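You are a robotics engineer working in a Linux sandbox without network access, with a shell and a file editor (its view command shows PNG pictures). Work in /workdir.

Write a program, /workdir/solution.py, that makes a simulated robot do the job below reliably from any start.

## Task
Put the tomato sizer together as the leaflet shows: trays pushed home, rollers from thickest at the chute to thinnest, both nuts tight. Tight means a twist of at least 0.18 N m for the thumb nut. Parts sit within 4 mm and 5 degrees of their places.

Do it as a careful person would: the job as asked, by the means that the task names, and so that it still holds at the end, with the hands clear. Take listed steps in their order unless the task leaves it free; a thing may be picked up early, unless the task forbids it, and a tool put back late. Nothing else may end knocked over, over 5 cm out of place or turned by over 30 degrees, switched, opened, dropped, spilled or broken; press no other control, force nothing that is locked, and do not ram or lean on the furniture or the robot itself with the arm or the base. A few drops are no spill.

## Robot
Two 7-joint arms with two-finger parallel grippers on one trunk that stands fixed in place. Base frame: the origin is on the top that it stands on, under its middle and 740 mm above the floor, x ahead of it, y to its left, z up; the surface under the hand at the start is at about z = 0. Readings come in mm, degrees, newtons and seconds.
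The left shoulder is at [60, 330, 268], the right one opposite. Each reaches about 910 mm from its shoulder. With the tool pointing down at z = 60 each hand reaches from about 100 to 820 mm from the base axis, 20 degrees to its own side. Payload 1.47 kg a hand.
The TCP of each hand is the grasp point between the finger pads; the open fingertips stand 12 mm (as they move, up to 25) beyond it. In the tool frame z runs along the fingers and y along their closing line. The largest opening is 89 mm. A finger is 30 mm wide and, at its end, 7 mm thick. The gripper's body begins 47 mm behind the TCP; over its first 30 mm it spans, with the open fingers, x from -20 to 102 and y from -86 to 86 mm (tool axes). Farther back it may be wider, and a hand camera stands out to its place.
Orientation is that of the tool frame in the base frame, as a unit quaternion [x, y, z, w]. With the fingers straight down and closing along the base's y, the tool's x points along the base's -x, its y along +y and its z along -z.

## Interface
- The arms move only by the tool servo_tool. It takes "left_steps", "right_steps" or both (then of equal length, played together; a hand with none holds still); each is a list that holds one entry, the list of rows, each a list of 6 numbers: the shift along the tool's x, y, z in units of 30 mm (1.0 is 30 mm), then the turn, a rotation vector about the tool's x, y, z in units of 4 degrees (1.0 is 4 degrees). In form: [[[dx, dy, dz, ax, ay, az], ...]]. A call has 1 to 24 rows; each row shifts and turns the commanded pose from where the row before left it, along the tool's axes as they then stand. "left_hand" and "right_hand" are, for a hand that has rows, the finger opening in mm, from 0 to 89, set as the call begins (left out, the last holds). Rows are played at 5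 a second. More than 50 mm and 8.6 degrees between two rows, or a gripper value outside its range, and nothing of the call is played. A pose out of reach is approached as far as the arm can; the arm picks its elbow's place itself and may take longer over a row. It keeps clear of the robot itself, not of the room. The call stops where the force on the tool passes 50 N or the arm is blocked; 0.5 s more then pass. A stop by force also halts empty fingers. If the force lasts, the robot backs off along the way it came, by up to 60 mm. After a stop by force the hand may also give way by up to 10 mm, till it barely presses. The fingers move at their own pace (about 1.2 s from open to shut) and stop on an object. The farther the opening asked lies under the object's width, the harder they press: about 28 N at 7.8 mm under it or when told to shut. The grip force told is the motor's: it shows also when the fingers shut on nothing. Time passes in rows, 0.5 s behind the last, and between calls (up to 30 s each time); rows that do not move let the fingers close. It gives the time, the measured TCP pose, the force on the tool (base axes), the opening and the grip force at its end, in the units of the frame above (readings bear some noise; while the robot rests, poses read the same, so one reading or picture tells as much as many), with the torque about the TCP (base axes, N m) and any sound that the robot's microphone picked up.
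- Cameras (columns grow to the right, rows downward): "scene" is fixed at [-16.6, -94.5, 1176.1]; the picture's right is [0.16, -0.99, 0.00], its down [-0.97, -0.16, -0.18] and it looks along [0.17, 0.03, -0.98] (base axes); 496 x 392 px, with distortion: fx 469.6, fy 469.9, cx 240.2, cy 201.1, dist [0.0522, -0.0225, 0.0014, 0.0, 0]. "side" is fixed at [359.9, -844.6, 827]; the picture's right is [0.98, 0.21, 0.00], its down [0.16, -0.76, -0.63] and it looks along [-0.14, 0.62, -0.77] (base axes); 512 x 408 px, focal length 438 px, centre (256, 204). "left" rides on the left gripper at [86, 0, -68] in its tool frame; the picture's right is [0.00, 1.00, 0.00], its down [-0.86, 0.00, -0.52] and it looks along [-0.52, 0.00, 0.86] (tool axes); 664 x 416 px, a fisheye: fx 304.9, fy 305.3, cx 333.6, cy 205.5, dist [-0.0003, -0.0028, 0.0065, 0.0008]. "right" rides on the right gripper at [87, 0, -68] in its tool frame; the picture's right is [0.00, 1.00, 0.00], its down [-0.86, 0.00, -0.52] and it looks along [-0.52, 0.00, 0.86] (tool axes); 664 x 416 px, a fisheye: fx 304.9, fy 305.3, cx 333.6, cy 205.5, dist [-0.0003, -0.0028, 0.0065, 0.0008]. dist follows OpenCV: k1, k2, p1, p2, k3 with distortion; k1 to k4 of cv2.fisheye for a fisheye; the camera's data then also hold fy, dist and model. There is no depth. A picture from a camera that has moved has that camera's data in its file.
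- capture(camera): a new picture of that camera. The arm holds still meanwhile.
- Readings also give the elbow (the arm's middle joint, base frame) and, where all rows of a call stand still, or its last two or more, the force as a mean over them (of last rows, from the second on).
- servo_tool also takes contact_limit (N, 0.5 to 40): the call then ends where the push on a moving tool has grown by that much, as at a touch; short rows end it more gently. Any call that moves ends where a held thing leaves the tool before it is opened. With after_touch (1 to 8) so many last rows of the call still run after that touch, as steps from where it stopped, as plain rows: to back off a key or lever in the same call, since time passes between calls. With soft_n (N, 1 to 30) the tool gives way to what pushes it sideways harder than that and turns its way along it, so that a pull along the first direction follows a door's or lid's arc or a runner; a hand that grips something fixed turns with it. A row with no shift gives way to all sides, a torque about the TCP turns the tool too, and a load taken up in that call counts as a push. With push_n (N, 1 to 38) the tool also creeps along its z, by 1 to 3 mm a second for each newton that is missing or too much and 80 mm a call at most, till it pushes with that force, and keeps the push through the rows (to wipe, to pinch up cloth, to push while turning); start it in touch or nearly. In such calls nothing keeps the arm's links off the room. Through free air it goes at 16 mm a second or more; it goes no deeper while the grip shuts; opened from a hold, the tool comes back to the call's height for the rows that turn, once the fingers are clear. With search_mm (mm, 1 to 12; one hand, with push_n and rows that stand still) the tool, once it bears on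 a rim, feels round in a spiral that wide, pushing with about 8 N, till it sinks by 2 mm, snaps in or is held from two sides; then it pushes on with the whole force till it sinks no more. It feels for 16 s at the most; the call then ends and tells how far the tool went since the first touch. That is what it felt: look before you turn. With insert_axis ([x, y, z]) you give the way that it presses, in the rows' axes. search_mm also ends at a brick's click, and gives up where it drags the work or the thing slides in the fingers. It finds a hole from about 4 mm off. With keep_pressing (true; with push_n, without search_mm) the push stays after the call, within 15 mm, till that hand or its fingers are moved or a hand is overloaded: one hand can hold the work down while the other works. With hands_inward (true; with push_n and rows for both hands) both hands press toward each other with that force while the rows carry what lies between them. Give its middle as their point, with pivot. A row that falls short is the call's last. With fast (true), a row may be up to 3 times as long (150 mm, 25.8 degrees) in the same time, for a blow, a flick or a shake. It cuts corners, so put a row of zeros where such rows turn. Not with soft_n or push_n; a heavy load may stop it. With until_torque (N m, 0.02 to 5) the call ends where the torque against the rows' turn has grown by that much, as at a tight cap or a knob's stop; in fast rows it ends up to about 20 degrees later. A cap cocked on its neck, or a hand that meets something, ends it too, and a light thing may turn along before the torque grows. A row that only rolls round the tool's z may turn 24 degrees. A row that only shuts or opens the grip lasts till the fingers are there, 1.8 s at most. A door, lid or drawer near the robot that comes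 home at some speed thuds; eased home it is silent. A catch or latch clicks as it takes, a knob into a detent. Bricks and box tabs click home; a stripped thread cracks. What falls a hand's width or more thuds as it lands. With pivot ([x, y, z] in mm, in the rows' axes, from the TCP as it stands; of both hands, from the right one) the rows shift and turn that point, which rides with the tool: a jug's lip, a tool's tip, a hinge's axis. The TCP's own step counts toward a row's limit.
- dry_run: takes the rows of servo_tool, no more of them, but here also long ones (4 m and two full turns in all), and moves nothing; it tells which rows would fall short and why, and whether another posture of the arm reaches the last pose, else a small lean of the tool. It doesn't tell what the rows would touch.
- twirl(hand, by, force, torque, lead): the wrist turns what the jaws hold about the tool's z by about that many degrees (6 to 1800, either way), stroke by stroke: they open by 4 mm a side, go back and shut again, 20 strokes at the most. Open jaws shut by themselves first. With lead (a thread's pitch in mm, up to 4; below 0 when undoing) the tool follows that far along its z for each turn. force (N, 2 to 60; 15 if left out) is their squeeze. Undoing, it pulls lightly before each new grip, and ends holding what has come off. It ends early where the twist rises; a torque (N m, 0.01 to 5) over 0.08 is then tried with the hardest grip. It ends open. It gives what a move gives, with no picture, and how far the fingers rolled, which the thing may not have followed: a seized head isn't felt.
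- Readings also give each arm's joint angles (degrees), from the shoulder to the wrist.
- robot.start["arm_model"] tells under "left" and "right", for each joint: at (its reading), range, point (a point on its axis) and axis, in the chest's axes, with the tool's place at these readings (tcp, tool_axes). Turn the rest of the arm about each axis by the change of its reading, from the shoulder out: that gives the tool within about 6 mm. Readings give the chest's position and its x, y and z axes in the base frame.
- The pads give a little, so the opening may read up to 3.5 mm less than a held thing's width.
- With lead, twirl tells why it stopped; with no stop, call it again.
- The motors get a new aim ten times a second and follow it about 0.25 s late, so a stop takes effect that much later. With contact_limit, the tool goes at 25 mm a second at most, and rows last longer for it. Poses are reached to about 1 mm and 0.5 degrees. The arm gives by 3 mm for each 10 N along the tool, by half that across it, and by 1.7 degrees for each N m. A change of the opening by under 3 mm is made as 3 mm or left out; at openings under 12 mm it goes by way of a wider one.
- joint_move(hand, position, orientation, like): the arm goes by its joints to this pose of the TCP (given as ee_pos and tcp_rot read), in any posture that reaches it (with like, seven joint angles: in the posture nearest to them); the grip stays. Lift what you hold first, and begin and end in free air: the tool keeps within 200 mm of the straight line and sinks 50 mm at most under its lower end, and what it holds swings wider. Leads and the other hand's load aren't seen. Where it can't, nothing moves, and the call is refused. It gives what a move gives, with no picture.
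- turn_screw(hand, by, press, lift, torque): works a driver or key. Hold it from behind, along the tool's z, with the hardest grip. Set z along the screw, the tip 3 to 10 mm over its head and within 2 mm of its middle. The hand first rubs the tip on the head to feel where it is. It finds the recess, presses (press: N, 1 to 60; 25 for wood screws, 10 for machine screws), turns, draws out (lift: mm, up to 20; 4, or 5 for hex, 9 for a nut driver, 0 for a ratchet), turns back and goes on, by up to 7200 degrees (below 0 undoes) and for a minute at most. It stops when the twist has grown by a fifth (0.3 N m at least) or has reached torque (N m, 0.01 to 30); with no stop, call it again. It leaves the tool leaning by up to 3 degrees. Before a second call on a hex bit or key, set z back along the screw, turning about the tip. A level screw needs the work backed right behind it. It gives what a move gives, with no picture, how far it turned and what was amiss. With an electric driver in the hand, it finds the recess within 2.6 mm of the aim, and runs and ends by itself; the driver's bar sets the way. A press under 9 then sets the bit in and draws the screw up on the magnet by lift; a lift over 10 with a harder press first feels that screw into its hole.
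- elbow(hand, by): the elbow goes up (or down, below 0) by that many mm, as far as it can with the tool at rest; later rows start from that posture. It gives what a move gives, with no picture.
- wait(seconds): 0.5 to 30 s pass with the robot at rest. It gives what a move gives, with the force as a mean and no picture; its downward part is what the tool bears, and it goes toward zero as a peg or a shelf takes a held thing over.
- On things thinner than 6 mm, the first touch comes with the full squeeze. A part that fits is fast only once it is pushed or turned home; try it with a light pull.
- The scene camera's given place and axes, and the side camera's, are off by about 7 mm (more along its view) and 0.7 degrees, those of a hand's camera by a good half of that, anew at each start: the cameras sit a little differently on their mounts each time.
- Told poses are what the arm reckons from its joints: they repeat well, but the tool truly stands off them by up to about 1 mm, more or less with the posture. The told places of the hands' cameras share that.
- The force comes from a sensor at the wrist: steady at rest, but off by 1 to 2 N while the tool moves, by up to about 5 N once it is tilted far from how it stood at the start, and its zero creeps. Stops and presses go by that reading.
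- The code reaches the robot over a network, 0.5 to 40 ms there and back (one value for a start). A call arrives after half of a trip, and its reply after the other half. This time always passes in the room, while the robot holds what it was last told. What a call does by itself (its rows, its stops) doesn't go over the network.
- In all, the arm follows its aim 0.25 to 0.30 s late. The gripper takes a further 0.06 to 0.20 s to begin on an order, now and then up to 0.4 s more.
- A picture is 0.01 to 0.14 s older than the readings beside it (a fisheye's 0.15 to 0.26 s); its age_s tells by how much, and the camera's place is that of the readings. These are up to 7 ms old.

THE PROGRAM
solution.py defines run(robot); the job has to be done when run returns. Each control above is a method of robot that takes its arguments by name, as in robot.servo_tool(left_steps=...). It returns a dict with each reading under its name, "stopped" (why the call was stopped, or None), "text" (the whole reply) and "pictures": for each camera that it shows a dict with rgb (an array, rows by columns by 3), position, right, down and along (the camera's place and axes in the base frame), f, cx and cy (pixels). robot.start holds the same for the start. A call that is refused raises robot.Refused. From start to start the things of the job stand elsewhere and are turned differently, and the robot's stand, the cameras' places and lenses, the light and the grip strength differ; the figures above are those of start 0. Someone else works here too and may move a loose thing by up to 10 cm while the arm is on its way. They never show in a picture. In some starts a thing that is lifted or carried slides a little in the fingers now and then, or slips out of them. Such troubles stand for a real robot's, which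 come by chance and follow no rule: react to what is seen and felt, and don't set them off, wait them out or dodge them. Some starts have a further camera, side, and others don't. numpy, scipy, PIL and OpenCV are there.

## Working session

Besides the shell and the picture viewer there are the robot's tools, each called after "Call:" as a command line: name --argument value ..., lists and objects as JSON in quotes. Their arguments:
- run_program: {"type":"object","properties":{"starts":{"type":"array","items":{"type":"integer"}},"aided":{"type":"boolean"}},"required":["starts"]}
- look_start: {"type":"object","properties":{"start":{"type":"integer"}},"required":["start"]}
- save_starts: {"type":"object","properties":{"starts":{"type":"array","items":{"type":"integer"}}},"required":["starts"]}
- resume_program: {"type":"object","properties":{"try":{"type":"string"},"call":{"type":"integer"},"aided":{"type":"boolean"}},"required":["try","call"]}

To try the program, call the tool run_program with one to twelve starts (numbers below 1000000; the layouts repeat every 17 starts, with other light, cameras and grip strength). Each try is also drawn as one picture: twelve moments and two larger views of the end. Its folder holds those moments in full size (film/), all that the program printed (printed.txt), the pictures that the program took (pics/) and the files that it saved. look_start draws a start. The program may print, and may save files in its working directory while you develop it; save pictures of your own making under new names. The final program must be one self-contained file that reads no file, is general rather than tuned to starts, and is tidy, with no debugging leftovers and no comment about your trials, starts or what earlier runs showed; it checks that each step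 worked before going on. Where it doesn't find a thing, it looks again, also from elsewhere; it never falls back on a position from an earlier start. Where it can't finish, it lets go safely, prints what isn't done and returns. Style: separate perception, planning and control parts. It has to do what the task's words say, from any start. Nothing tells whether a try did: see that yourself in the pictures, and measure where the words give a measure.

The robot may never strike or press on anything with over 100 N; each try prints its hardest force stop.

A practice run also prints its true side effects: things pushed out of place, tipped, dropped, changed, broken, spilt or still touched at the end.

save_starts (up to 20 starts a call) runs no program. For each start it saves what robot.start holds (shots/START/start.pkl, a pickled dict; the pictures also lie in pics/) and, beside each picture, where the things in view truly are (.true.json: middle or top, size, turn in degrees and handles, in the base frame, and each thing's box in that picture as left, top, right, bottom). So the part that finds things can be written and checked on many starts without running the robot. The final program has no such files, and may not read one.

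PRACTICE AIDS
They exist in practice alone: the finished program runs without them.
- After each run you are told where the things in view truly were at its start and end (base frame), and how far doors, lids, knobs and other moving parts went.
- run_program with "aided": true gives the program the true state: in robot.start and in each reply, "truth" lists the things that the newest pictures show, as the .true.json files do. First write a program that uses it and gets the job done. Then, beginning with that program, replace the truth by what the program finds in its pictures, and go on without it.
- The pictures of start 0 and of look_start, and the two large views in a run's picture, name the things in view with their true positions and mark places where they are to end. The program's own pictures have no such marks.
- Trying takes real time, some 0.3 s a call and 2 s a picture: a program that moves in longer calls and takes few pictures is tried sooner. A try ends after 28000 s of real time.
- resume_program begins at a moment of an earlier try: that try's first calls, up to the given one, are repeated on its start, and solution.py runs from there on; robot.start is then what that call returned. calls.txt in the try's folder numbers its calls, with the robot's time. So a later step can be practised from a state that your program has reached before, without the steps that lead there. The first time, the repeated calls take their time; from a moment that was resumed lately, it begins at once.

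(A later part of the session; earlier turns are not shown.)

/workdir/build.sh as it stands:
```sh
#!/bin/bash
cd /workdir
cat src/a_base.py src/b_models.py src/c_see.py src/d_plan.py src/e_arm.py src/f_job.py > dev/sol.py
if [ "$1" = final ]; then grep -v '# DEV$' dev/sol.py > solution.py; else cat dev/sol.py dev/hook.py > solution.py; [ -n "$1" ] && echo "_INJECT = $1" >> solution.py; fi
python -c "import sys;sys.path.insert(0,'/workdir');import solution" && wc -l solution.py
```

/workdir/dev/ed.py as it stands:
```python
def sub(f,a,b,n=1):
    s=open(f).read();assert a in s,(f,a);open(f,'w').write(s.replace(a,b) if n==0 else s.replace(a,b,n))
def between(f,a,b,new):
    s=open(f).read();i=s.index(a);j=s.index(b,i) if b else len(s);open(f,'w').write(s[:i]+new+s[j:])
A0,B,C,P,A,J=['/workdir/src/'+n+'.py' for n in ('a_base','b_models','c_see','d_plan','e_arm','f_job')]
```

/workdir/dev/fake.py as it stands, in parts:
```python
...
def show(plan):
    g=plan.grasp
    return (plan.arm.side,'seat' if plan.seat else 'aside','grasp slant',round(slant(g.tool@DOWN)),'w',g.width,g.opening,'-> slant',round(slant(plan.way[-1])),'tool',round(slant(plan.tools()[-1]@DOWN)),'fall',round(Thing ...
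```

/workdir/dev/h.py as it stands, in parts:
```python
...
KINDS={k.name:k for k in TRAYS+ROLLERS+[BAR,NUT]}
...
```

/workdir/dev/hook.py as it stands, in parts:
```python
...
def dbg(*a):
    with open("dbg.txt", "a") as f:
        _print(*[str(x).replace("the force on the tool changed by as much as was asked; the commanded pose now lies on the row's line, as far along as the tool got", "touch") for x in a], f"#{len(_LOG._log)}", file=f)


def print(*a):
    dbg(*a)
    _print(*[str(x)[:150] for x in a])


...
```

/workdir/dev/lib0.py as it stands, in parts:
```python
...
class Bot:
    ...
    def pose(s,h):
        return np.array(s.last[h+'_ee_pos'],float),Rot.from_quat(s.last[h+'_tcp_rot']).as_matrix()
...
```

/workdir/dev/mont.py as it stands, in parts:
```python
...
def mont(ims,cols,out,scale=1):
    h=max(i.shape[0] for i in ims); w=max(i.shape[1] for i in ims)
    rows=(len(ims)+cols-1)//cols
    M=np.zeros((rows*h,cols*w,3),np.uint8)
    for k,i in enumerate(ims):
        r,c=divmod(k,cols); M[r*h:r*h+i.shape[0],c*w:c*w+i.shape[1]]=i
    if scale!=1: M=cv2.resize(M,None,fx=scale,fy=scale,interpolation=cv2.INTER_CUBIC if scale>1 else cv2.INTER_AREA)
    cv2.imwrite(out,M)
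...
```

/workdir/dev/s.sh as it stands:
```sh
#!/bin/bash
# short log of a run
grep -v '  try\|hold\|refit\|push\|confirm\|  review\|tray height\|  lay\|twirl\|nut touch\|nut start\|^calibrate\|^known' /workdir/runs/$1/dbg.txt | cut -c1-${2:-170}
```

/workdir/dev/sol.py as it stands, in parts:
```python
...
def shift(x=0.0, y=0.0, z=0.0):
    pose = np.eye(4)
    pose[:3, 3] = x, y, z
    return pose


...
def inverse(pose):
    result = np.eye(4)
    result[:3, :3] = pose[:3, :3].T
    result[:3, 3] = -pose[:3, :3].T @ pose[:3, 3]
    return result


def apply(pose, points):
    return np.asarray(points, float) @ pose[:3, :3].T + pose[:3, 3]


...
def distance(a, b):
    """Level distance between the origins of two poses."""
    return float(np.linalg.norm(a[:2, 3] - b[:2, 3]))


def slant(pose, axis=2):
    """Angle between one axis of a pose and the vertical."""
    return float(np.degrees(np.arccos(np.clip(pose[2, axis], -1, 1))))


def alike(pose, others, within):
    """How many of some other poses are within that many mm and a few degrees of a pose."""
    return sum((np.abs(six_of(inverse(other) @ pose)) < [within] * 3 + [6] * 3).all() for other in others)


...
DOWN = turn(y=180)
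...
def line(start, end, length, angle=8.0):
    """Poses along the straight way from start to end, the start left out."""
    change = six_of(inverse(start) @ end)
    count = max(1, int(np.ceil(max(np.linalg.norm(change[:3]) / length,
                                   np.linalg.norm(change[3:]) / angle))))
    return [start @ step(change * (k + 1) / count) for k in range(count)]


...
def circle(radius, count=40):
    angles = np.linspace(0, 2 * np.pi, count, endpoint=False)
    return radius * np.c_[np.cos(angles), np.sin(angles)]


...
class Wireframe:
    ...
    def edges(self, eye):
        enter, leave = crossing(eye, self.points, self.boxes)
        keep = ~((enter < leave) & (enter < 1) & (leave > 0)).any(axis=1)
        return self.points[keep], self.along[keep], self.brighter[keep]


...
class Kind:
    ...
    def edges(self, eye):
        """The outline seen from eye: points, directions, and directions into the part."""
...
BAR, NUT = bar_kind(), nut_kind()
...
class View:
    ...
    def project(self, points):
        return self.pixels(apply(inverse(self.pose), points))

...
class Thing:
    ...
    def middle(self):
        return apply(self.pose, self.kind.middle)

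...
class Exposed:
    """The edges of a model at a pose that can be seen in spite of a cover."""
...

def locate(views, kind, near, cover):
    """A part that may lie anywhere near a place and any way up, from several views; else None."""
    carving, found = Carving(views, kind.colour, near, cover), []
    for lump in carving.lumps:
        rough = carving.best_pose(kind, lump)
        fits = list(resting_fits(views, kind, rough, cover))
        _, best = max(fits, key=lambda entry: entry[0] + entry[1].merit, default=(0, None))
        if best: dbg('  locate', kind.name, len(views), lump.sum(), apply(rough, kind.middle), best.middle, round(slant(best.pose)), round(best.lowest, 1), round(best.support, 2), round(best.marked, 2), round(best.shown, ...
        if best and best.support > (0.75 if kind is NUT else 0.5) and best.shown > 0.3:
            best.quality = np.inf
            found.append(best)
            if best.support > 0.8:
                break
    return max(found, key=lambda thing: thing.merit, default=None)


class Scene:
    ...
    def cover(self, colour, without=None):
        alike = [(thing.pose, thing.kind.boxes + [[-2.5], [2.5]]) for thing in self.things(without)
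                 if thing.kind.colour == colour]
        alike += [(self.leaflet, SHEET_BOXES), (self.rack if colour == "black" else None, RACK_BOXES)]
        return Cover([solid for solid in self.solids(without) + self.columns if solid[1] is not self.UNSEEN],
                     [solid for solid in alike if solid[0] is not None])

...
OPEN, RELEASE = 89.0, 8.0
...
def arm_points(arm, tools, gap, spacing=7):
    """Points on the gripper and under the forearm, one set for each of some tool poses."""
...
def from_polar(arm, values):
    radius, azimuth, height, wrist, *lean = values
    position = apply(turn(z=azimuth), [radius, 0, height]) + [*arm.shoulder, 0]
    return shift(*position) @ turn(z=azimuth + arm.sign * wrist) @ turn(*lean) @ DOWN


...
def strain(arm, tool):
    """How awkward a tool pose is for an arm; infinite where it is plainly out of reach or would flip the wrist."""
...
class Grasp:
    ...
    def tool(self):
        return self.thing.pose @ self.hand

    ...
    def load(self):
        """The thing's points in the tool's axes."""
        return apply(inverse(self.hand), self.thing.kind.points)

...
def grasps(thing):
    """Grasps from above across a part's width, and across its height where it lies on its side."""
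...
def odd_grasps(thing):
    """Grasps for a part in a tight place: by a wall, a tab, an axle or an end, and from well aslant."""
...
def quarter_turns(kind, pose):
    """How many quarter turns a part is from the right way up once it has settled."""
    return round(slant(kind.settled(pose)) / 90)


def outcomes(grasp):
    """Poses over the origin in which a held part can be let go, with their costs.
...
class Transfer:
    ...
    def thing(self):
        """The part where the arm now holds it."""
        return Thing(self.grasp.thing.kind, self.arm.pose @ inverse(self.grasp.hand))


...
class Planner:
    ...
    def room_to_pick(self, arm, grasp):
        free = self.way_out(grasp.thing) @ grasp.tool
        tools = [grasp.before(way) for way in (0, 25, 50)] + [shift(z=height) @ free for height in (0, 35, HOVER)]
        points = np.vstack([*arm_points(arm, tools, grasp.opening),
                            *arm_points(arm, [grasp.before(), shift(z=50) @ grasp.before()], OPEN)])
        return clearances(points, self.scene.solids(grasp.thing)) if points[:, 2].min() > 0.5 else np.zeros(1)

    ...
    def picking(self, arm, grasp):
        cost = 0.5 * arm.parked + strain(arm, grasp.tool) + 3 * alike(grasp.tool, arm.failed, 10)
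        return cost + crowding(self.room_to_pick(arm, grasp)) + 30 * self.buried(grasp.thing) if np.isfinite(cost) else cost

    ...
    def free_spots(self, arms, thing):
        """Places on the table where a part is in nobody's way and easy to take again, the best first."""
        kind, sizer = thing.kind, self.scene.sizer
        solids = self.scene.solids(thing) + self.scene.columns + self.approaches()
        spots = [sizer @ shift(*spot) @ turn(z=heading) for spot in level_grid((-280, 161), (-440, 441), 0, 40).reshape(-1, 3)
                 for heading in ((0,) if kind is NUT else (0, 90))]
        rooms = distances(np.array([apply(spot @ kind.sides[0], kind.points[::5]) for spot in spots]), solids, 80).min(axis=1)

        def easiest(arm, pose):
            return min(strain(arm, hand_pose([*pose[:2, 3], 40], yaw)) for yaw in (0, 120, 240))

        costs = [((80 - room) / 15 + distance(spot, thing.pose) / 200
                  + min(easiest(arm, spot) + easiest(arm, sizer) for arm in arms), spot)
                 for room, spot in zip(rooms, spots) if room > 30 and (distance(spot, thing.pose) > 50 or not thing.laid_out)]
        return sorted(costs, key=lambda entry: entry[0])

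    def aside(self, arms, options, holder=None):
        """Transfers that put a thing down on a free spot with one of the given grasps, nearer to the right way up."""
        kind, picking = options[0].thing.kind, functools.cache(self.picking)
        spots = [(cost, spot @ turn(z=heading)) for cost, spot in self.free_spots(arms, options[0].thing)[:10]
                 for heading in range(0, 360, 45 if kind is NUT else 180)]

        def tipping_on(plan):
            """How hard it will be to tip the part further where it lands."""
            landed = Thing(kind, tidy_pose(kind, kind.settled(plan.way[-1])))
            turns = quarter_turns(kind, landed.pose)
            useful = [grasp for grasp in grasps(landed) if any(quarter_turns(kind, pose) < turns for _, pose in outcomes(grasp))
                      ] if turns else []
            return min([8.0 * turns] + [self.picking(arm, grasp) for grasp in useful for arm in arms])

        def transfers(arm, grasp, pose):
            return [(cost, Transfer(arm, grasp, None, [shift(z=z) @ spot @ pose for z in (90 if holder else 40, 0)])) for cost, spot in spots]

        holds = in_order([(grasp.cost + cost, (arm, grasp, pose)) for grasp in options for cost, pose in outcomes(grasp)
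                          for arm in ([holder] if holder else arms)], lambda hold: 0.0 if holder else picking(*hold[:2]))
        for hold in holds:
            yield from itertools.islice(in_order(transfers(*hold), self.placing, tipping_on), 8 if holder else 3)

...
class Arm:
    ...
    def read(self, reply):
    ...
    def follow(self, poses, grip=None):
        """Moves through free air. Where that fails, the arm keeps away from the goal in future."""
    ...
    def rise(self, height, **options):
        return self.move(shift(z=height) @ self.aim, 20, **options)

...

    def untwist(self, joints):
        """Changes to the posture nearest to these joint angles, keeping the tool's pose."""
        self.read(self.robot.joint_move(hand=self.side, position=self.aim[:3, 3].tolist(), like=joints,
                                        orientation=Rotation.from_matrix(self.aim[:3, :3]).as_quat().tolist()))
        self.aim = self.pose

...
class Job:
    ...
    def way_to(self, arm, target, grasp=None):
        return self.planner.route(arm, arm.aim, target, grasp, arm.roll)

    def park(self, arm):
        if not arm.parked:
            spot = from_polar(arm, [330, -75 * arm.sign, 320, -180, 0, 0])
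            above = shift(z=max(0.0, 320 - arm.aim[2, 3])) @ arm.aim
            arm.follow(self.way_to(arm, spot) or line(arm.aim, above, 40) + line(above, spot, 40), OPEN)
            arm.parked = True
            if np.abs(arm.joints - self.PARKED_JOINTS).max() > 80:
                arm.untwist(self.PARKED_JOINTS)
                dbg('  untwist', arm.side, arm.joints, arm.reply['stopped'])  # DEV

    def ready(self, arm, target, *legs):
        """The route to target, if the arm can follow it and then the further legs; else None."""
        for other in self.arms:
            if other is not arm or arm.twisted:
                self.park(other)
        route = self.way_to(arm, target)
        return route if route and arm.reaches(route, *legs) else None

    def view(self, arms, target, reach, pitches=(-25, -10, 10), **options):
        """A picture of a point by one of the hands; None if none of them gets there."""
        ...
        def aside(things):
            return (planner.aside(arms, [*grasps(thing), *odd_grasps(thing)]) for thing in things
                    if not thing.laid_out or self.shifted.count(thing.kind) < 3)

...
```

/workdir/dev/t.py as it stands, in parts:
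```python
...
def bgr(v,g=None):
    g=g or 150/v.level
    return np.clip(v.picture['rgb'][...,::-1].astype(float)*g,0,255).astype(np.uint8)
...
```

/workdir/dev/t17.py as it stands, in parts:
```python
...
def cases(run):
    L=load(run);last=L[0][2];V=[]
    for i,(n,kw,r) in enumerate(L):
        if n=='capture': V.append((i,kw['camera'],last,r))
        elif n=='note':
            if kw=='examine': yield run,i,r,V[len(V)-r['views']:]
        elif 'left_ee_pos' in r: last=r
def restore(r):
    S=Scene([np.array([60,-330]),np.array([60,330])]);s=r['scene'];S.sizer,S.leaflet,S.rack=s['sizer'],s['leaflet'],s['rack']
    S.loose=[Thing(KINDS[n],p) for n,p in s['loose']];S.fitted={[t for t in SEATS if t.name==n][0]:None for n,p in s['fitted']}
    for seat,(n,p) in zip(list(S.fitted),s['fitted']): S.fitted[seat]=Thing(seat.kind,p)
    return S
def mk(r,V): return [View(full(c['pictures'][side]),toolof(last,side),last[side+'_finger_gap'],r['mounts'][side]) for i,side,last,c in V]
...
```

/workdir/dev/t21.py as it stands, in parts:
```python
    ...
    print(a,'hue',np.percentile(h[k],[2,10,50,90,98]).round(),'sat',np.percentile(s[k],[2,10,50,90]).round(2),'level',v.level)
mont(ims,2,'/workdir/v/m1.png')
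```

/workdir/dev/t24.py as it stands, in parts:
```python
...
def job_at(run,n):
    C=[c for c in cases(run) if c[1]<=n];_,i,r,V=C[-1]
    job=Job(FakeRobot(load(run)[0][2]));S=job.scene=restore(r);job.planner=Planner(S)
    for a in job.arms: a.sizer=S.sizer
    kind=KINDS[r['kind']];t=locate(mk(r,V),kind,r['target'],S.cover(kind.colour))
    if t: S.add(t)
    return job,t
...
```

```bash
cd /workdir && python dev/h.py calls 029_start8 456 468 | cut -c1-170; cd dev; cat > t26.py <<'E'
from t17 import *
# zoomed examine views with the truth: RUN:n ...
ims=[]
for a in sys.argv[1:]:
    run,n=a.split(':');_,i,r,V=[c for c in cases(run) if c[1]<=int(n)][-1]
    views=mk(r,V);S=restore(r);kind=KINDS[r['kind']];sol.dbg=lambda *a:None
    t=locate(views,kind,r['target'],S.cover(kind.colour));print(a,t.middle.round(),t.pose[:3,2].round(2),[(x['centre'],x['yaw'],x['tilt']) for x in V[0][3]['truth'] if 'nut' in x['name']])
    for v in (views+views)[:3]:
        w=36;im=np.ascontiguousarray(bgr(v));c=v.project(t.middle[None])[0].astype(int)
        im=cv2.copyMakeBorder(im,w,w,w,w,0)[c[1]:c[1]+2*w,c[0]:c[0]+2*w];im=cv2.resize(im,(216,216),interpolation=cv2.INTER_CUBIC);im=np.clip(255*(im/255.)**.6,0,255).astype(np.uint8)
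        for p in v.project(apply(t.pose,kind.edges(apply(inverse(t.pose),v.pose[:3,3]))[0])): cv2.circle(im,tuple(((p-c+w+.5)*3).astype(int)),1,(0,255,255),-1)
        ims.append(im)
mont(ims,6,'/workdir/v/m1.png')
E
python t26.py 029_start8:454 029_start8:478 029_start8:507 029_start8:534 029_start8:563 029_start8:587
```

```text
456 wait 0 {'seconds': 0.5} 805.8 [144.4, -647.9, 320.1] [-0.2, 0.5, 0.3] 88.8 [  2 -56 -47 126 -38  98  40] []
457 capture {'camera': 'left'}
458 servo_tool 5 {'left_hand': 45.0} 807.5 [535.4, 422.3, 89.6] [0.2, -0.2, 0.1] 45.5 [-11  29  10 102 -24  73 -30] []
459 servo_tool 17 {'contact_limit': 6} 811.5 [535.6, 422.0, 32.7] [0.2, -0.2, 0.5] 45.5 [-11  34   9 103 -26  67 -27] []
460 servo_tool 1 {'left_hand': 0.0} 812.8 [535.5, 421.9, 32.5] [0.1, -0.3, 0.5] 28.1 [-11  34   9 103 -26  67 -27] []
461 servo_tool 5 {'contact_limit': 12} 814.4 [535.2, 422.1, 52.3] [0.5, 0.0, 0.0] 28.1 [-11  32   9 103 -25  69 -28] []
462 servo_tool 4 {} 815.8 [535.1, 421.2, 102.5] [0.3, 0.0, -0.4] 28.1 [-11  27  10 102 -23  75 -30] []
463 servo_tool 24 {} 821.3 [210.8, 116.9, 195.6] [0.1, -0.2, -0.2] 28.1 [-37 -45  99 121   4 104 132] []
464 servo_tool 5 {} 823.0 [200.9, 132.4, 66.6] [0.3, 0.0, -0.3] 28.1 [-50 -46 120 127  10  87 141] []
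465 servo_tool 21 {'contact_limit': 3.0} 827.8 [201.0, 131.3, 26.2] [0.3, 0.2, 0.5] 28.1 [-56 -49 128 126  12  83 143] []
466 servo_tool 1 {'left_hand': 35.0} 828.9 [201.0, 131.3, 26.2] [0.3, -0.3, 0.4] 34.6 [-56 -49 128 126  12  83 143] []
467 servo_tool 5 {} 830.5 [201.0, 131.9, 96.0] [0.1, 0.0, -0.1] 34.6 [-49 -40 118 128   5  90 144] []
029_start8:454 [519. 356.  14.] [ 0.01 -1.    0.  ] []
029_start8:478 [202. 151.  14.] [-0.07  1.   -0.  ] [([202.0, 151.0, 14.0], -176.0, 90), ([519.0, 356.0, 14.0], 180.0, 90)]
029_start8:507 [522. 355.  14.] [ 0.01 -1.   -0.  ] [([202.0, 151.0, 14.0], -176.0, 90), ([522.0, 355.0, 14.0], -180.0, 90)]
029_start8:534 [199. 111.  13.] [ 0.71 -0.7   0.  ] [([199.0, 111.0, 14.0], 45.0, 90), ([522.0, 355.0, 14.0], -180.0, 90)]
029_start8:563 [520. 355.  13.] [ 0.01 -1.    0.  ] [([199.0, 111.0, 14.0], 45.0, 90), ([520.0, 355.0, 14.0], -180.0, 90)]
029_start8:587 [200. 153.   8.] [0. 0. 1.] [([201.0, 153.0, 9.0], 114.0, 0), ([520.0, 355.0, 14.0], -180.0, 90)]
```

View /workdir/v/m1.png

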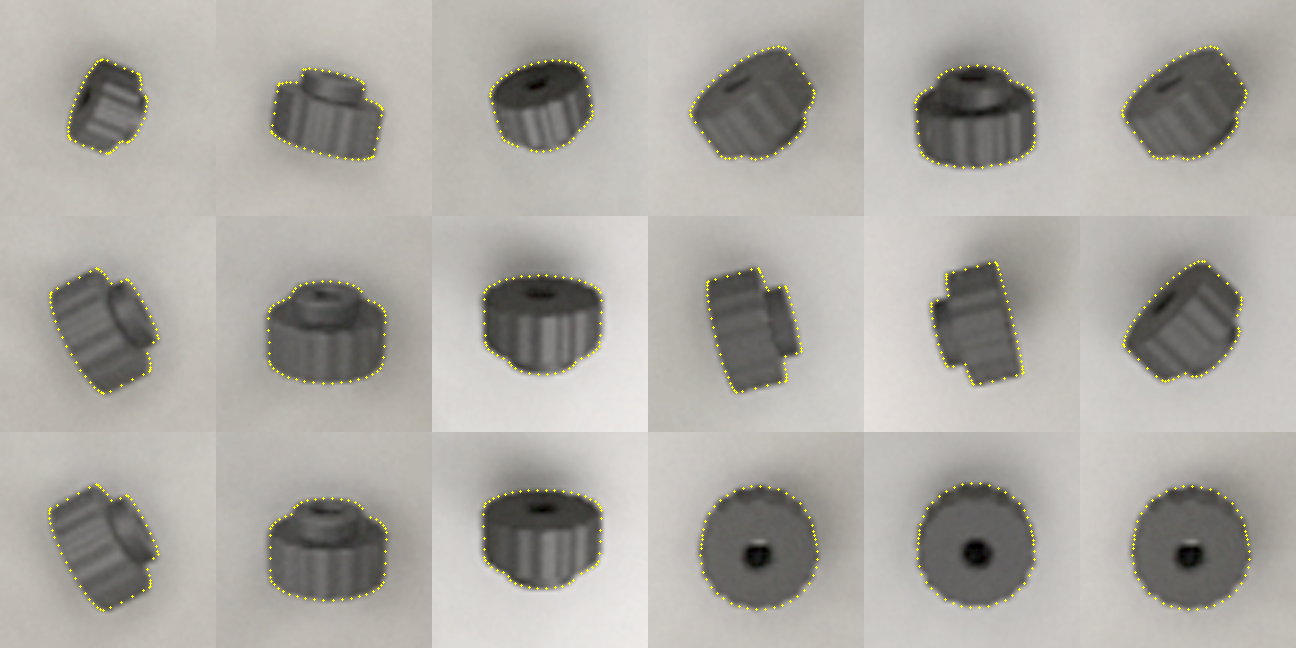

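```bash
cd /workdir/dev && cat > t27.py <<'E'
from t24 import *
job,t=job_at('029_start8',478);S=job.scene;P=job.planner
print([(o.middle.round(),o.pose[:3,2].round(2),round(o.lowest,2)) for o in S.loose])
o=S.loose[0]
for g in grasps(o):
    outs=[(round(c,1),quarter_turns(NUT,p)) for c,p in outcomes(g)]
    if any(q==0 for c,q in outs) and g.opening>40: print(round(slant(g.tool@DOWN)),g.width,round(g.cost,1),outs,[(round(strain(a,g.tool),1),round(P.room_to_pick(a,g).min(),1),round(P.picking(a,g),1)) for a in job.arms],round(arm_points(job.arms[1],[g.tool],g.opening)[...,2].min(),1))
for p in itertools.islice(P.aside(job.arms,[*grasps(o),*odd_grasps(o)]),6): print(show(p))
E
python t27.py | grep -v locate | cut -c1-250
```

```text
[(array([519., 356.,  14.]), array([ 0., -1.,  0.]), np.float64(0.0)), (array([202., 151.,  14.]), array([-0.1,  1. , -0. ]), np.float64(0.0))]
28 27.0 1.0 [(8.0, 1), (0.0, 0)] [(inf, np.float64(9.0), inf), (0.0, np.float64(9.0), np.float64(0.0))] 3.9
57 27.0 3.3 [(np.float64(9.6), 1), (np.float64(1.9), 0)] [(inf, np.float64(0.0), inf), (0.0, np.float64(0.0), np.float64(inf))] -6.0
55 27.0 1.0 [(8.0, 1), (np.float64(0.5), 0)] [(4.1, np.float64(-13.8), np.float64(inf)), (0.0, np.float64(-4.9), np.float64(inf))] 3.4
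57 27.0 3.3 [(np.float64(9.6), 1), (np.float64(1.9), 0)] [(9.1, np.float64(0.0), np.float64(inf)), (0.0, np.float64(0.0), np.float64(inf))] -6.0
('left', 'aside', 'grasp slant', 0, 'w', np.float64(27.0), np.float64(45.0), '-> slant', 90, 'tool', 0, 'fall', np.float64(0.4), 'at', [520.0, 363.0], 'settles', 90)
('left', 'aside', 'grasp slant', 0, 'w', np.float64(27.0), np.float64(45.0), '-> slant', 90, 'tool', 0, 'fall', np.float64(0.4), 'at', [520.0, 403.0], 'settles', 90)
('left', 'aside', 'grasp slant', 0, 'w', np.float64(27.0), np.float64(45.0), '-> slant', 90, 'tool', 0, 'fall', np.float64(0.4), 'at', [512.0, 355.0], 'settles', 90)
('left', 'aside', 'grasp slant', 0, 'w', np.float64(27.0), np.float64(45.0), '-> slant', 90, 'tool', 0, 'fall', np.float64(0.4), 'at', [520.0, 363.0], 'settles', 90)
('left', 'aside', 'grasp slant', 0, 'w', np.float64(27.0), np.float64(45.0), '-> slant', 90, 'tool', 0, 'fall', np.float64(0.4), 'at', [520.0, 403.0], 'settles', 90)
('left', 'aside', 'grasp slant', 0, 'w', np.float64(27.0), np.float64(45.0), '-> slant', 90, 'tool', 0, 'fall', np.float64(0.4), 'at', [520.0, 323.0], 'settles', 90)
```

```bash
cd /workdir && sed -n '/#299/,/#405/p' runs/029_start8/dbg.txt | grep -v '  locate' | cut -c1-140 | awk '/try/{c++; if(c>2) next} !/try/{c=0} {print}'; cd dev; python - <<'E'
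from t17 import *
L=load('029_start8');prev=None
for i,(n,kw,r) in enumerate(L[:430]):
    if n=='capture' and i>280:
        T=[(np.round(t['centre']).astype(int).tolist(),round(t['tilt'])) for t in r.get('truth') or [] if 'nut' in t['name']]
        if T!=prev and T: print(i,kw['camera'],T)
        prev=T
E
```

```text
PLAN back thumb nut left 529.9 #299
  refit thumb nut [0.7 0.2 0.  0.  0.  0. ] 1.0 1.0 #301
  hold [ 0.2 -0.   0.2 -0.  -0.   0. ] 1.0 1.0 #306
Trying again: dropped on purpose. #312
  LOST at [ 53.9 441.3 149. ] from [ 54.  441.6  -0.4] #312
  TRUTH thumb nut [([57, 208, 9], 0), ([25, 356, 14], 90)] #318
lead thumb nut [453.6 437.3   0. ] #318
  try left aside thumb nut [ 424.  -17.   32. -229.   -0.  -28.] [ 500.   -0.   72. -270.   -0.  -28.] 45.0 True True #333
PLAN aside left 588.5 #334
  refit thumb nut [0. 0. 0. 0. 0. 0.] 0.98 1.0 #336
lead thumb nut [560.4 314.8   0. ] #345
  try left back thumb nut [500.  -2.  29. -83.  -0.  -0.] [ 516.  -41.  136. -241.   -0.   -0.] 45.0 True True #362
PLAN back thumb nut left 644.5 #363
  refit thumb nut [0.  0.3 0.  0.  0.  0. ] 1.0 1.0 #365
  hold [-0.6 -0.   0.1 -0.  -0.  -0. ] 0.97 1.0 #370
Trying again: dropped on purpose. #376
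  LOST at [158.6 266.1 174.5] from [159.7 320.8  -0.4] #376
  TRUTH thumb nut [] #383
lead thumb nut [559.5 265.3   0. ] #383
  try left aside thumb nut [ 367.    4.   34. -248.    0.  -15.] [ 461.    4.   74. -266.   -0.  -15.] 36.0 True True #399
PLAN aside left 709.0 #401
  refit thumb nut [ 0.  -0.2  0.1 -1.2  0.   0. ] 0.96 1.0 #403
lead thumb nut [520.4 354.8   0. ] #412
  try left aside thumb nut [ 357.   -2.   40. -185.   -0.  -28.] [ 461.   -1.   79. -271.   -0.    7.] 45.0 True True #427
PLAN aside left 756.6 #428
  refit thumb nut [0. 0. 0. 0. 0. 0.] 0.0 0.0 #430
Trying again: the fingers didn't close on the thumb nut. #434
lead thumb nut [399.6 319.6   0. ] #437
  try left aside thumb nut [ 484.   11.   32. -129.    0.  -28.] [ 207.  -47.   67. -137.    0.   62.] 45.0 True False #454
  try left aside thumb nut [ 484.   11.   32. -129.    0.  -28.] [ 243.  -55.   67. -325.    0.   62.] 45.0 True True #455
PLAN aside left 804.8 #456
  refit thumb nut [0. 0. 0. 0. 0. 0.] 1.0 1.0 #458
lead thumb nut [200.4 154.9   0. ] #468
  try left aside thumb nut [460.   3.  34. -87.   0.  -0.] [461.   3.  75. -87.   0.  -0.] 45.0 True True #479
PLAN aside left 865.1 #480
  refit thumb nut [ 0.   0.2 -0.2 -0.9 -0.   0. ] 1.0 1.0 #482
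lead thumb nut [520.4 354.8   0. ] #491
  try left aside thumb nut [ 233.  -50.   34. -234.   -0.  -15.] [ 258.  -58.   74. -103.    0.  -15.] 35.0 True True #507
PLAN aside left 918.6 #508
  refit thumb nut [ 0.  -0.5 -0.  -0.3  0.   0. ] 0.92 1.0 #510
lead thumb nut [200.3 114.9   0. ] #520
  try left aside thumb nut [463.   3.  34. -87.   0.  -0.] [461.   3.  75. -87.   0.  -0.] 45.0 True True #535
PLAN aside left 976.4 #536
  refit thumb nut [ 0.  -0.5 -0.8 -0.7  0.   0. ] 1.0 1.0 #538
lead thumb nut [520.4 354.8   0. ] #547
  try left aside thumb nut [ 276.  -57.   32. -192.    0.  -28.] [ 214.  -55.   67. -235.    0.   62.] 45.0 True False #563
  try left aside thumb nut [ 276.  -57.   32. -192.    0.  -28.] [ 239.  -54.   67. -324.    0.   62.] 45.0 True True #564
PLAN aside left 1027.9 #565
  refit thumb nut [ 0.   0.4 -0.6  0.2  0.   0. ] 1.0 1.0 #567
lead thumb nut [200.4 154.9   0. ] #577
  try left back thumb nut [ 226.  -52.   29. -195.   -0.   -0.] [ 516.  -41.  136. -221.   -0.   -0.] 45.0 True True #588
PLAN back thumb nut left 1086.4 #589
  refit thumb nut [-0.   0.2 -0.   0.   0.   0. ] 1.0 1.0 #591
  hold [-0.7  0.  -0.1  0.   0.   0. ] 0.97 0.95 #596
Trying again: dropped on purpose. #602
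  LOST at [-200.   158.1  124.1] from [-200.2  158.2   -0.4] #602
  untwist left [-72.6 -28.8  -2.  128.8  -0.8  80.3   0.8] None #608
  TRUTH thumb nut [([-172, -95, 14], 90), ([120, 360, 14], 90)] #610
lead thumb nut [200.  151.6   0. ] #610
lead thumb nut [399.6 319.6   0. ] #626
lead thumb nut [400.3  -5.2   0. ] #645
  try left aside thumb nut [461.   3.  34. -87.   0.  -0.] [461.   3.  75. -87.   0.  -0.] 45.0 True True #662
PLAN aside left 1220.1 #663
  refit thumb nut [ 0.  -0.  -0.5 -0.9  0.   0. ] 1.0 1.0 #665
lead thumb nut [520.4 354.8   0. ] #674
  try right aside thumb nut [ 284.   54.   34. -154.   -0.   -0.] [ 248.   56.   75. -281.   -0.   -0.] 35.0 True True #692
PLAN aside right 1290.4 #694
  refit thumb nut [ 0.  -0.  -1.5 -0.2  0.  -0. ] 1.0 1.0 #696
lead thumb nut [ 200.3 -125.1    0. ] #705
  untwist right [-72.8 -28.9  -1.7 129.   -0.8  80.1   0.7] None #723
  try left aside thumb nut [460.   3.  34. -87.  -0.  -0.] [461.   3.  75. -87.  -0.  -0.] 45.0 True True #724
PLAN aside left 1367.3 #726
  refit thumb nut [ 0.  -0.1 -0.5 -0.6  0.  -0. ] 1.0 1.0 #728
lead thumb nut [520.4 354.8   0. ] #737
  try right aside thumb nut [ 267.   57.   32. -192.   -0.  -28.] [246.  51.  67. -96.   0.  62.] 45.0 True True #755
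PLAN aside right 1428.0 #757
  refit thumb nut [ 0.   0.1 -1.  -0.3 -0.  -0. ] 1.0 1.0 #759
lead thumb nut [ 200.3 -125.1    0. ] #769
  try right back thumb nut [ 249.   55.   29. -205.    0.   -0.] [ 509.   40.  136. -140.    0.   -0.] 45.0 True True #784
PLAN back thumb nut right 1479.2 #785
  refit thumb nut [-0.4  0.2  0.   0.   0.   0. ] 1.0 1.0 #787
  hold [ 0.2 -0.1 -0.5 -0.  -0.   0. ] 1.0 0.9 #792
  hold [0. 0. 0. 0. 0. 0.] 1.0 0.75 #798
  nut touch 6.0 [0.3 1.2 0.6] [-0.4  0.1] #801
  nut start 5.7 5.7 [0.8 1.5 0.9] stopped in row 5 (right hand): touch #803
  twirl [-0.   0.7  3.5] 950.0 None #805
  twirl [-0.6  0.   1. ] 1860.0 None #806
  twirl [-0.6  0.5  0.4] 2000.0 the twist at the wrist rose to the torque asked for #807
  confirm back thumb nut [ 0.2  0.2 -0.2 -0.3 -0.1  0. ] 0.4 0.69 1.0 #812
  try left aside thumb nut [456.   3.  34. -88.   0.  -0.] [465.   8.  75. -82.   0.  -0.] 45.0 True True #815
PLAN aside left 1683.1 #817
  refit thumb nut [ 0.  -0.1 -0.2 -0.6  0.  -0. ] 1.0 1.0 #819
lead thumb nut [520.4 394.8   0. ] #828
  try left aside thumb nut [465.   8.  34. -82.  -0.  -0.] [465.   8.  75. -82.  -0.  -0.] 45.0 True True #844
PLAN aside left 1731.1 #845
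  refit thumb nut [ 0.  -0.1 -0.1 -0.5  0.  -0. ] 1.0 1.0 #847
lead thumb nut [520.4 394.8   0. ] #856
  try left aside thumb nut [464.   8.  34. -82.   0.  -0.] [465.   8.  75. -82.   0.  -0.] 45.0 True True #872
PLAN aside left 1778.8 #873
  refit thumb nut [ 0.  -0.2 -0.6 -0.6 -0.   0. ] 1.0 1.0 #875
lead thumb nut [520.4 394.8   0. ] #884
  try left aside thumb nut [457.   8.  34. -82.   0.  -0.] [461.   3.  75. -87.   0.  -0.] 45.0 True True #900
PLAN aside left 1826.3 #901
  refit thumb nut [ 0.   0.1 -0.4 -0.3 -0.   0. ] 0.98 1.0 #903
lead thumb nut [520.4 354.8   0. ] #912
  try left aside thumb nut [462.   3.  34. -87.  -0.  -0.] [461.   3.  75. -87.  -0.  -0.] 45.0 True True #928
PLAN aside left 1873.8 #929
  refit thumb nut [ 0.  -0.  -0.2 -0.6  0.  -0. ] 1.0 1.0 #931
lead thumb nut [520.4 354.8   0. ] #940
  try left aside thumb nut [461.   3.  34. -87.   0.  -0.] [461.   3.  75. -87.   0.  -0.] 45.0 True True #956
PLAN aside left 1923.8 #957
  refit thumb nut [ 0.   0.2 -0.3 -0.2 -0.  -0. ] 1.0 1.0 #959
lead thumb nut [520.4 354.8   0. ] #968
  try left aside thumb nut [461.   3.  34. -87.   0.  -0.] [461.   3.  75. -87.   0.  -0.] 45.0 True True #984
PLAN aside left 1972.0 #985
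  refit thumb nut [ 0.  -0.2 -0.2 -0.4 -0.  -0. ] 1.0 1.0 #987
lead thumb nut [520.4 354.8   0. ] #996
  try left aside thumb nut [461.   3.  34. -88.   0.  -0.] [461.   3.  75. -87.   0.  -0.] 45.0 True True #1012
PLAN aside left 2020.1 #1013
  refit thumb nut [ 0.  -0.3 -0.4 -0.8 -0.  -0. ] 1.0 1.0 #1015
lead thumb nut [520.4 354.8   0. ] #1024
  try left aside thumb nut [461.   3.  34. -87.   0.  -0.] [461.   3.  75. -87.   0.  -0.] 45.0 True True #1040
PLAN aside left 2069.1 #1041
  refit thumb nut [ 0.  -0.3 -0.3 -0.5 -0.  -0. ] 1.0 1.0 #1043
lead thumb nut [520.4 354.8   0. ] #1052
  try left aside thumb nut [461.   3.  34. -87.  -0.  -0.] [461.   3.  75. -87.  -0.  -0.] 45.0 True True #1068
PLAN aside left 2119.3 #1069
  refit thumb nut [ 0.  -0.3 -0.  -0.7  0.   0. ] 1.0 1.0 #1071
lead thumb nut [520.4 354.8   0. ] #1080
  try left aside thumb nut [463.   3.  34. -87.  -0.  -0.] [461.   3.  75. -87.  -0.  -0.] 45.0 True True #1096
PLAN aside left 2167.6 #1097
  refit thumb nut [ 0.  -0.2 -0.3 -0.5  0.  -0. ] 1.0 1.0 #1099
lead thumb nut [520.4 354.8   0. ] #1108
  try left aside thumb nut [461.   3.  34. -88.  -0.  -0.] [461.   3.  75. -87.  -0.  -0.] 45.0 True True #1124
PLAN aside left 2216.7 #1125
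  refit thumb nut [ 0.  -0.3 -0.5 -0.7  0.   0. ] 1.0 1.0 #1127
lead thumb nut [520.4 354.8   0. ] #1136
  try left aside thumb nut [459.   3.  34. -88.   0.  -0.] [461.   3.  75. -87.   0.  -0.] 45.0 True True #1152
PLAN aside left 2265.2 #1153
  refit thumb nut [ 0.  -0.3 -0.6 -0.8 -0.   0. ] 1.0 1.0 #1155
lead thumb nut [520.4 354.8   0. ] #1164
  try left aside thumb nut [461.   3.  34. -87.  -0.  -0.] [461.   3.  75. -87.  -0.  -0.] 45.0 True True #1180
PLAN aside left 2313.5 #1181
  refit thumb nut [ 0.  -0.2 -0.1 -0.7  0.  -0. ] 1.0 1.0 #1183
lead thumb nut [520.4 354.8   0. ] #1192
  try left aside thumb nut [461.   3.  34. -87.  -0.  -0.] [461.   3.  75. -87.  -0.  -0.] 45.0 True True #1208
PLAN aside left 2361.2 #1209
  refit thumb nut [ 0.  -0.2 -0.1 -0.5  0.   0. ] 1.0 1.0 #1211
lead thumb nut [520.4 354.8   0. ] #1220
  try left aside thumb nut [460.   3.  34. -87.  -0.  -0.] [461.   3.  75. -87.  -0.  -0.] 45.0 True True #1236
PLAN aside left 2409.2 #1237
  refit thumb nut [ 0.  -0.1 -0.2 -0.6  0.   0. ] 1.0 1.0 #1239
lead thumb nut [520.4 354.8   0. ] #1248
  try left aside thumb nut [461.   3.  34. -87.   0.  -0.] [461.   3.  75. -87.   0.  -0.] 45.0 True True #1264
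PLAN aside left 2457.5 #1265
  refit thumb nut [ 0.  -0.2 -0.3 -0.5 -0.  -0. ] 1.0 1.0 #1267
lead thumb nut [520.4 354.8   0. ] #1276
  try left aside thumb nut [461.   3.  34. -87.  -0.  -0.] [461.   3.  75. -87.  -0.  -0.] 45.0 True True #1292
PLAN aside left 2505.5 #1293
  refit thumb nut [ 0.  -0.5  0.3 -1.   0.   0. ] 1.0 1.0 #1295
lead thumb nut [520.4 354.8   0. ] #1304
  try left aside thumb nut [461.   3.  34. -87.  -0.  -0.] [461.   3.  75. -87.  -0.  -0.] 45.0 True True #1320
PLAN aside left 2553.6 #1321
  refit thumb nut [ 0.  -0.   0.1 -0.3  0.  -0. ] 1.0 1.0 #1323
lead thumb nut [520.4 354.8   0. ] #1332
  try left aside thumb nut [461.   3.  34. -87.   0.  -0.] [461.   3.  75. -87.   0.  -0.] 45.0 True True #1348
PLAN aside left 2601.4 #1349
  refit thumb nut [ 0.  -0.2  0.  -0.5 -0.  -0. ] 1.0 1.0 #1351
lead thumb nut [520.4 354.8   0. ] #1360
  try left aside thumb nut [461.   3.  34. -87.  -0.  -0.] [461.   3.  75. -87.  -0.  -0.] 45.0 True True #1376
PLAN aside left 2650.5 #1377
  refit thumb nut [ 0.  -0.1 -0.  -0.7 -0.  -0. ] 1.0 1.0 #1379
lead thumb nut [520.4 354.8   0. ] #1388
  try left aside thumb nut [461.   3.  34. -87.  -0.  -0.] [461.   3.  75. -87.  -0.  -0.] 45.0 True True #1404
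PLAN aside left 2699.0 #1405
  refit thumb nut [ 0.  -0.4 -0.2 -1.   0.  -0. ] 1.0 1.0 #1407
Trying again: the part slipped out of the left hand. #1412
  LOST at [119.  361.7  97.2] from [120.1 369.3  13.1] #1412
  TRUTH thumb nut [] #1418
lead thumb nut [519.3 356.6   0. ] #1418
  try left aside thumb nut [ 464.   10.   29. -315.    0.   55.] [ 475.   -0.   70. -225.    0.  -35.] 45.0 True True #1434
PLAN aside left 2763.4 #1436
  refit thumb nut [0.3 0.2 0.  0.  0.  0. ] 1.0 1.0 #1438
lead thumb nut [520.4 314.8   0. ] #1448
  try left aside thumb nut [ 456.   -1.   34. -225.   -0.   -0.] [ 465.    8.   75. -262.   -0.   -0.] 45.0 True True #1465
PLAN aside left 2830.0 #1466
  refit thumb nut [ 0.  -0.1  0.5 -0.4 -0.   0. ] 1.0 1.0 #1468
lead thumb nut [520.4 394.8   0. ] #1477
  try left aside thumb nut [465.   8.  34. -82.  -0.  -0.] [465.   8.  75. -82.  -0.  -0.] 45.0 True True #1492
PLAN aside left 2874.9 #1493
  refit thumb nut [ 0.  -0.2 -0.1 -0.3  0.  -0. ] 1.0 1.0 #1495
lead thumb nut [520.4 394.8   0. ] #1504
  try left aside thumb nut [465.   8.  34. -82.   0.  -0.] [465.   8.  75. -82.   0.  -0.] 45.0 True True #1520
PLAN aside left 2923.2 #1521
  refit thumb nut [ 0.   0.1 -0.1 -0.3 -0.  -0. ] 1.0 1.0 #1523
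lead thumb nut [520.4 394.8   0. ] #1532
  try left aside thumb nut [465.   8.  34. -82.   0.  -0.] [465.   8.  75. -82.   0.  -0.] 45.0 True True #1548
PLAN aside left 2971.3 #1549
  refit thumb nut [ 0.  -0.  -0.3  0.2  0.   0. ] 1.0 1.0 #1551
lead thumb nut [520.4 394.8   0. ] #1560
  try left aside thumb nut [465.   8.  34. -82.   0.  -0.] [465.   8.  75. -82.   0.  -0.] 45.0 True True #1576
PLAN aside left 3020.1 #1577
  refit thumb nut [ 0.  -0.2 -0.3 -0.3 -0.   0. ] 1.0 1.0 #1579
lead thumb nut [520.4 394.8   0. ] #1588
  try left aside thumb nut [467.   8.  34. -82.  -0.  -0.] [ 465.    8.   75. -127.   -0.   -0.] 45.0 True True #1604
PLAN aside left 3068.5 #1605
  refit thumb nut [ 0.  -0.3 -0.5 -0.8 -0.  -0. ] 1.0 1.0 #1607
lead thumb nut [520.4 394.8   0. ] #1616
  try left aside thumb nut [ 463.    8.   34. -128.   -0.   -0.] [465.   8.  75. -82.  -0.  -0.] 45.0 True True #1632
PLAN aside left 3118.2 #1633
  refit thumb nut [ 0.  -0.3 -0.4 -0.3  0.   0. ] 1.0 1.0 #1635
lead thumb nut [520.4 394.8   0. ] #1644
  try left aside thumb nut [465.   8.  34. -83.   0.  -0.] [465.   8.  75. -82.   0.  -0.] 45.0 True True #1660
PLAN aside left 3167.7 #1661
  refit thumb nut [ 0.  -0.2 -0.2 -0.7 -0.  -0. ] 1.0 1.0 #1663
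lead thumb nut [520.4 394.8   0. ] #1672
  try left aside thumb nut [466.   8.  34. -82.   0.  -0.] [ 465.    8.   75. -127.    0.   -0.] 45.0 True True #1688
PLAN aside left 3216.8 #1689
  refit thumb nut [ 0.  -0.  -0.6 -0.5 -0.  -0. ] 0.98 1.0 #1691
lead thumb nut [520.4 394.8   0. ] #1700
  try left aside thumb nut [ 464.    8.   34. -127.   -0.   -0.] [465.   8.  75. -82.  -0.  -0.] 45.0 True True #1716
PLAN aside left 3267.1 #1717
  refit thumb nut [ 0.  -0.  -0.6  0.1  0.   0. ] 1.0 1.0 #1719
lead thumb nut [520.4 394.8   0. ] #1728
  try left aside thumb nut [458.   8.  34. -82.  -0.  -0.] [461.   3.  75. -87.  -0.  -0.] 45.0 True True #1744
PLAN aside left 3317.8 #1745
  refit thumb nut [ 0.  -0.1 -0.6 -0.8  0.  -0. ] 1.0 1.0 #1747
lead thumb nut [520.4 354.8   0. ] #1756
  try left aside thumb nut [462.   3.  34. -88.  -0.  -0.] [461.   3.  75. -87.  -0.  -0.] 45.0 True True #1772
PLAN aside left 3366.5 #1773
  refit thumb nut [ 0.   0.1 -0.3 -0.6 -0.   0. ] 1.0 1.0 #1775
Giving up: it takes too many tries. #1784
Not done: front thumb nut. #1786
286 right [([457, 203, 9], 0), ([455, 437, 9], 0)]
305 left [([457, 203, 9], 0), ([455, 436, 9], 0)]
316 scene [([457, 203, 9], 0), ([425, 351, 14], 90)]
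349 left [([560, 316, 9], 0), ([425, 351, 14], 90)]
```

```bash
cd /workdir/dev && cat > e18.py <<'E'
from ed import *
sub(P,'''"""Places on the table where a part is in nobody's way and easy to take again, the best first."""''','''"""Places well apart on the table where a part is in nobody's way and easy to take again, with their costs."""''')
sub(P,'''if room > 30 and (distance(spot, thing.pose) > 50 or not thing.laid_out)]
        return sorted(costs, key=lambda entry: entry[0])
''','''if room > 30 and distance(spot, thing.pose) > 50]
        chosen = []
        for cost, spot in sorted(costs, key=lambda entry: entry[0]):
            if not alike(spot, [other for _, other in chosen], 70):
                chosen.append((cost, spot))
        return chosen[:16]
''')
sub(P,"self.free_spots(arms, options[0].thing)[:10]","self.free_spots(arms, options[0].thing)")
sub(A,'''    def untwist(self, joints):
        """Changes to the posture nearest to these joint angles, keeping the tool's pose."""
        self.read(self.robot.joint_move(hand=self.side, position=self.aim[:3, 3].tolist(), like=joints,
                                        orientation=Rotation.from_matrix(self.aim[:3, :3]).as_quat().tolist()))
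''','''    def untwist(self, target, joints):
        """Goes by the joints to a pose, in the posture nearest to these joint angles."""
        self.read(self.robot.joint_move(hand=self.side, position=target[:3, 3].tolist(), like=joints,
                                        orientation=Rotation.from_matrix(target[:3, :3]).as_quat().tolist()))
''')
between(J,'    def park(self, arm):','    def ready(','''    def park(self, arm):
        """Brings an arm up and out of the way, into its plain posture."""
        if arm.parked:
            return
        spot = from_polar(arm, [330, -75 * arm.sign, 320, -180, 0, 0])
        above = shift(z=max(0.0, 320 - arm.aim[2, 3])) @ arm.aim
        try:
            arm.follow(self.way_to(arm, spot) or line(arm.aim, above, 40) + line(above, spot, 40), OPEN)
        except Setback:
            arm.rise(max(0.0, 350 - arm.pose[2, 3]))
            if arm.pose[2, 3] < 250:
                raise
        if distance(arm.pose, spot) > 10 or np.abs(arm.joints - self.PARKED_JOINTS).max() > 80:
            arm.untwist(spot, self.PARKED_JOINTS)
            dbg('  untwist', arm.side, arm.joints, arm.reply['stopped'])  # DEV
        arm.parked = True

''')
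sub(C,'''def locate(views, kind, near, cover):''','''def exposure(view, thing, cover):
    """The share of a part's outline that a view can show in spite of a cover."""
    eye = apply(inverse(thing.pose), view.pose[:3, 3])
    return len(Exposed(thing.kind, thing.pose, cover).edges(eye)[0]) / len(thing.kind.edges(eye)[0])


def locate(views, kind, near, cover):''')
sub(C,"round(best.shown, 2), sorted(","round(best.shown, 2), [round(exposure(v, best, cover), 2) for v in views], sorted(")
E
python e18.py; cd ..; ./build.sh; cd dev; python t27.py | tail -6 | head -2| cut -c1-250; cat > t28.py <<'E'
from t17 import *
def two(c):
    run,i,r,V=c;sol.dbg=lambda *a:None
    S=restore(r);views=mk(r,V);kind=KINDS[r['kind']];cov=S.cover(kind.colour)
    t=len(views)>1 and locate(views,kind,r['target'],cov)
    if not t: return None
    T=[x for v in V for x in v[3].get('truth') or [] if x['name'].split()[-1]==kind.family]
    err=min([np.linalg.norm(x['centre']-t.middle) for x in T],default=-1)
    e=[round(sol.exposure(v,t,cov),2) for v in views]
    return f"{run} {i} {kind.name} err {err:.0f} sup {t.support:.2f} {e}" if sum(e)<1.6 or err>20 else None
if __name__=="__main__":
    C=[c for run in ('029_start10','029_start14','029_start3') for c in cases(run)]+[c for c in cases('029_start8') if c[1]<660]
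    print(len(C))
    for o in mp.Pool(2).imap(two,C):
        if o: print(o)
E
timeout 560 python t28.py
```

```text
2356 solution.py
('left', 'aside', 'grasp slant', 28, 'w', np.float64(27.0), np.float64(45.0), '-> slant', 0, 'tool', 62, 'fall', np.float64(0.4), 'at', [480.0, 235.0], 'settles', 0)
('left', 'aside', 'grasp slant', 28, 'w', np.float64(27.0), np.float64(45.0), '-> slant', 0, 'tool', 62, 'fall', np.float64(0.4), 'at', [200.0, 35.0], 'settles', 0)
70
029_start10 650 thumb nut err 147 sup 0.76 [0.56, 0.5, 0.56]
029_start8 397 thumb nut err -1 sup 1.00 [0.4, 0.0, 0.0]
```

```bash
cd /workdir && for r in 029_start10 029_start14; do echo == $r; dev/s.sh $r 125 | grep -B3 'no hand can\|get through' | grep -v '^lead' | tail -14; done
```

```text
== 029_start10
  locate thumb nut 3 355 [ 443.1 -593.3   27.2] [ 449.8 -578.7   13.5] 90 0.0 0.54 0.32 1.0 [(0.75, 90), (0.68, 0), (0.66, 18
  locate thumb nut 3 303 [ 487.7 -655.9   12.9] [ 486.9 -657.     8.5] 0 -0.0 1.0 0.82 1.0 [(1.41, 0), (1.4, 0), (0.94, 90), 
PLAN back thumb nut right 1023.1 #575
Trying again: no hand can take the thumb nut. #603
--
  locate thumb nut 3 662 [ 370.5 -582.6   41.8] [ 369.5 -583.    46.2] 131 30.5 0.32 0.45 1.0 [(0.5, 131), (0.4, 90), (0.35, 
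  locate thumb nut 3 325 [ 442.4 -588.9   26.6] [ 449.  -574.1   13.5] 90 0.0 0.76 0.28 1.0 [(0.95, 90), (0.93, 90), (0.78, 9
Trying again: no hand can take the thumb nut. #651
== 029_start14
  locate thumb nut 3 185 [ 489.4 -260.1   13. ] [ 490.1 -262.1    8.5] 180 0.0 1.0 0.5 1.0 [(1.28, 180), (0.66, 0)] #550
PLAN aside right 980.8 #553
Trying again: the right arm didn't get through: it fell short. #566
--
  locate thumb nut 3 305 [270.2  16.5  17. ] [270.   20.7  22.4] 112 6.8 0.53 0.5 1.0 [(0.73, 112)] #744
  locate thumb nut 3 240 [440.   23.8  11.7] [440.4  24.8   8.5] 0 -0.0 1.0 0.67 1.0 [(1.35, 0), (1.34, 0), (0.83, 180), (0.8
PLAN back thumb nut right 1453.0 #746
Trying again: no hand can take the thumb nut. #773
  locate thumb nut 3 219 [ 489.9 -262.6   10.6] [ 490.1 -262.2    8.5] 180 0.0 1.0 0.88 1.0 [(1.43, 180), (1.39, 180)] #806
Trying again: no hand can take the thumb nut. #806
  locate thumb nut 3 224 [ 489.4 -262.5   10.2] [ 490.  -262.3    8.5] 180 -0.0 1.0 0.8 1.0 [(1.4, 180), (1.38, 180), (1.37, 
Trying again: no hand can take the thumb nut. #839
```

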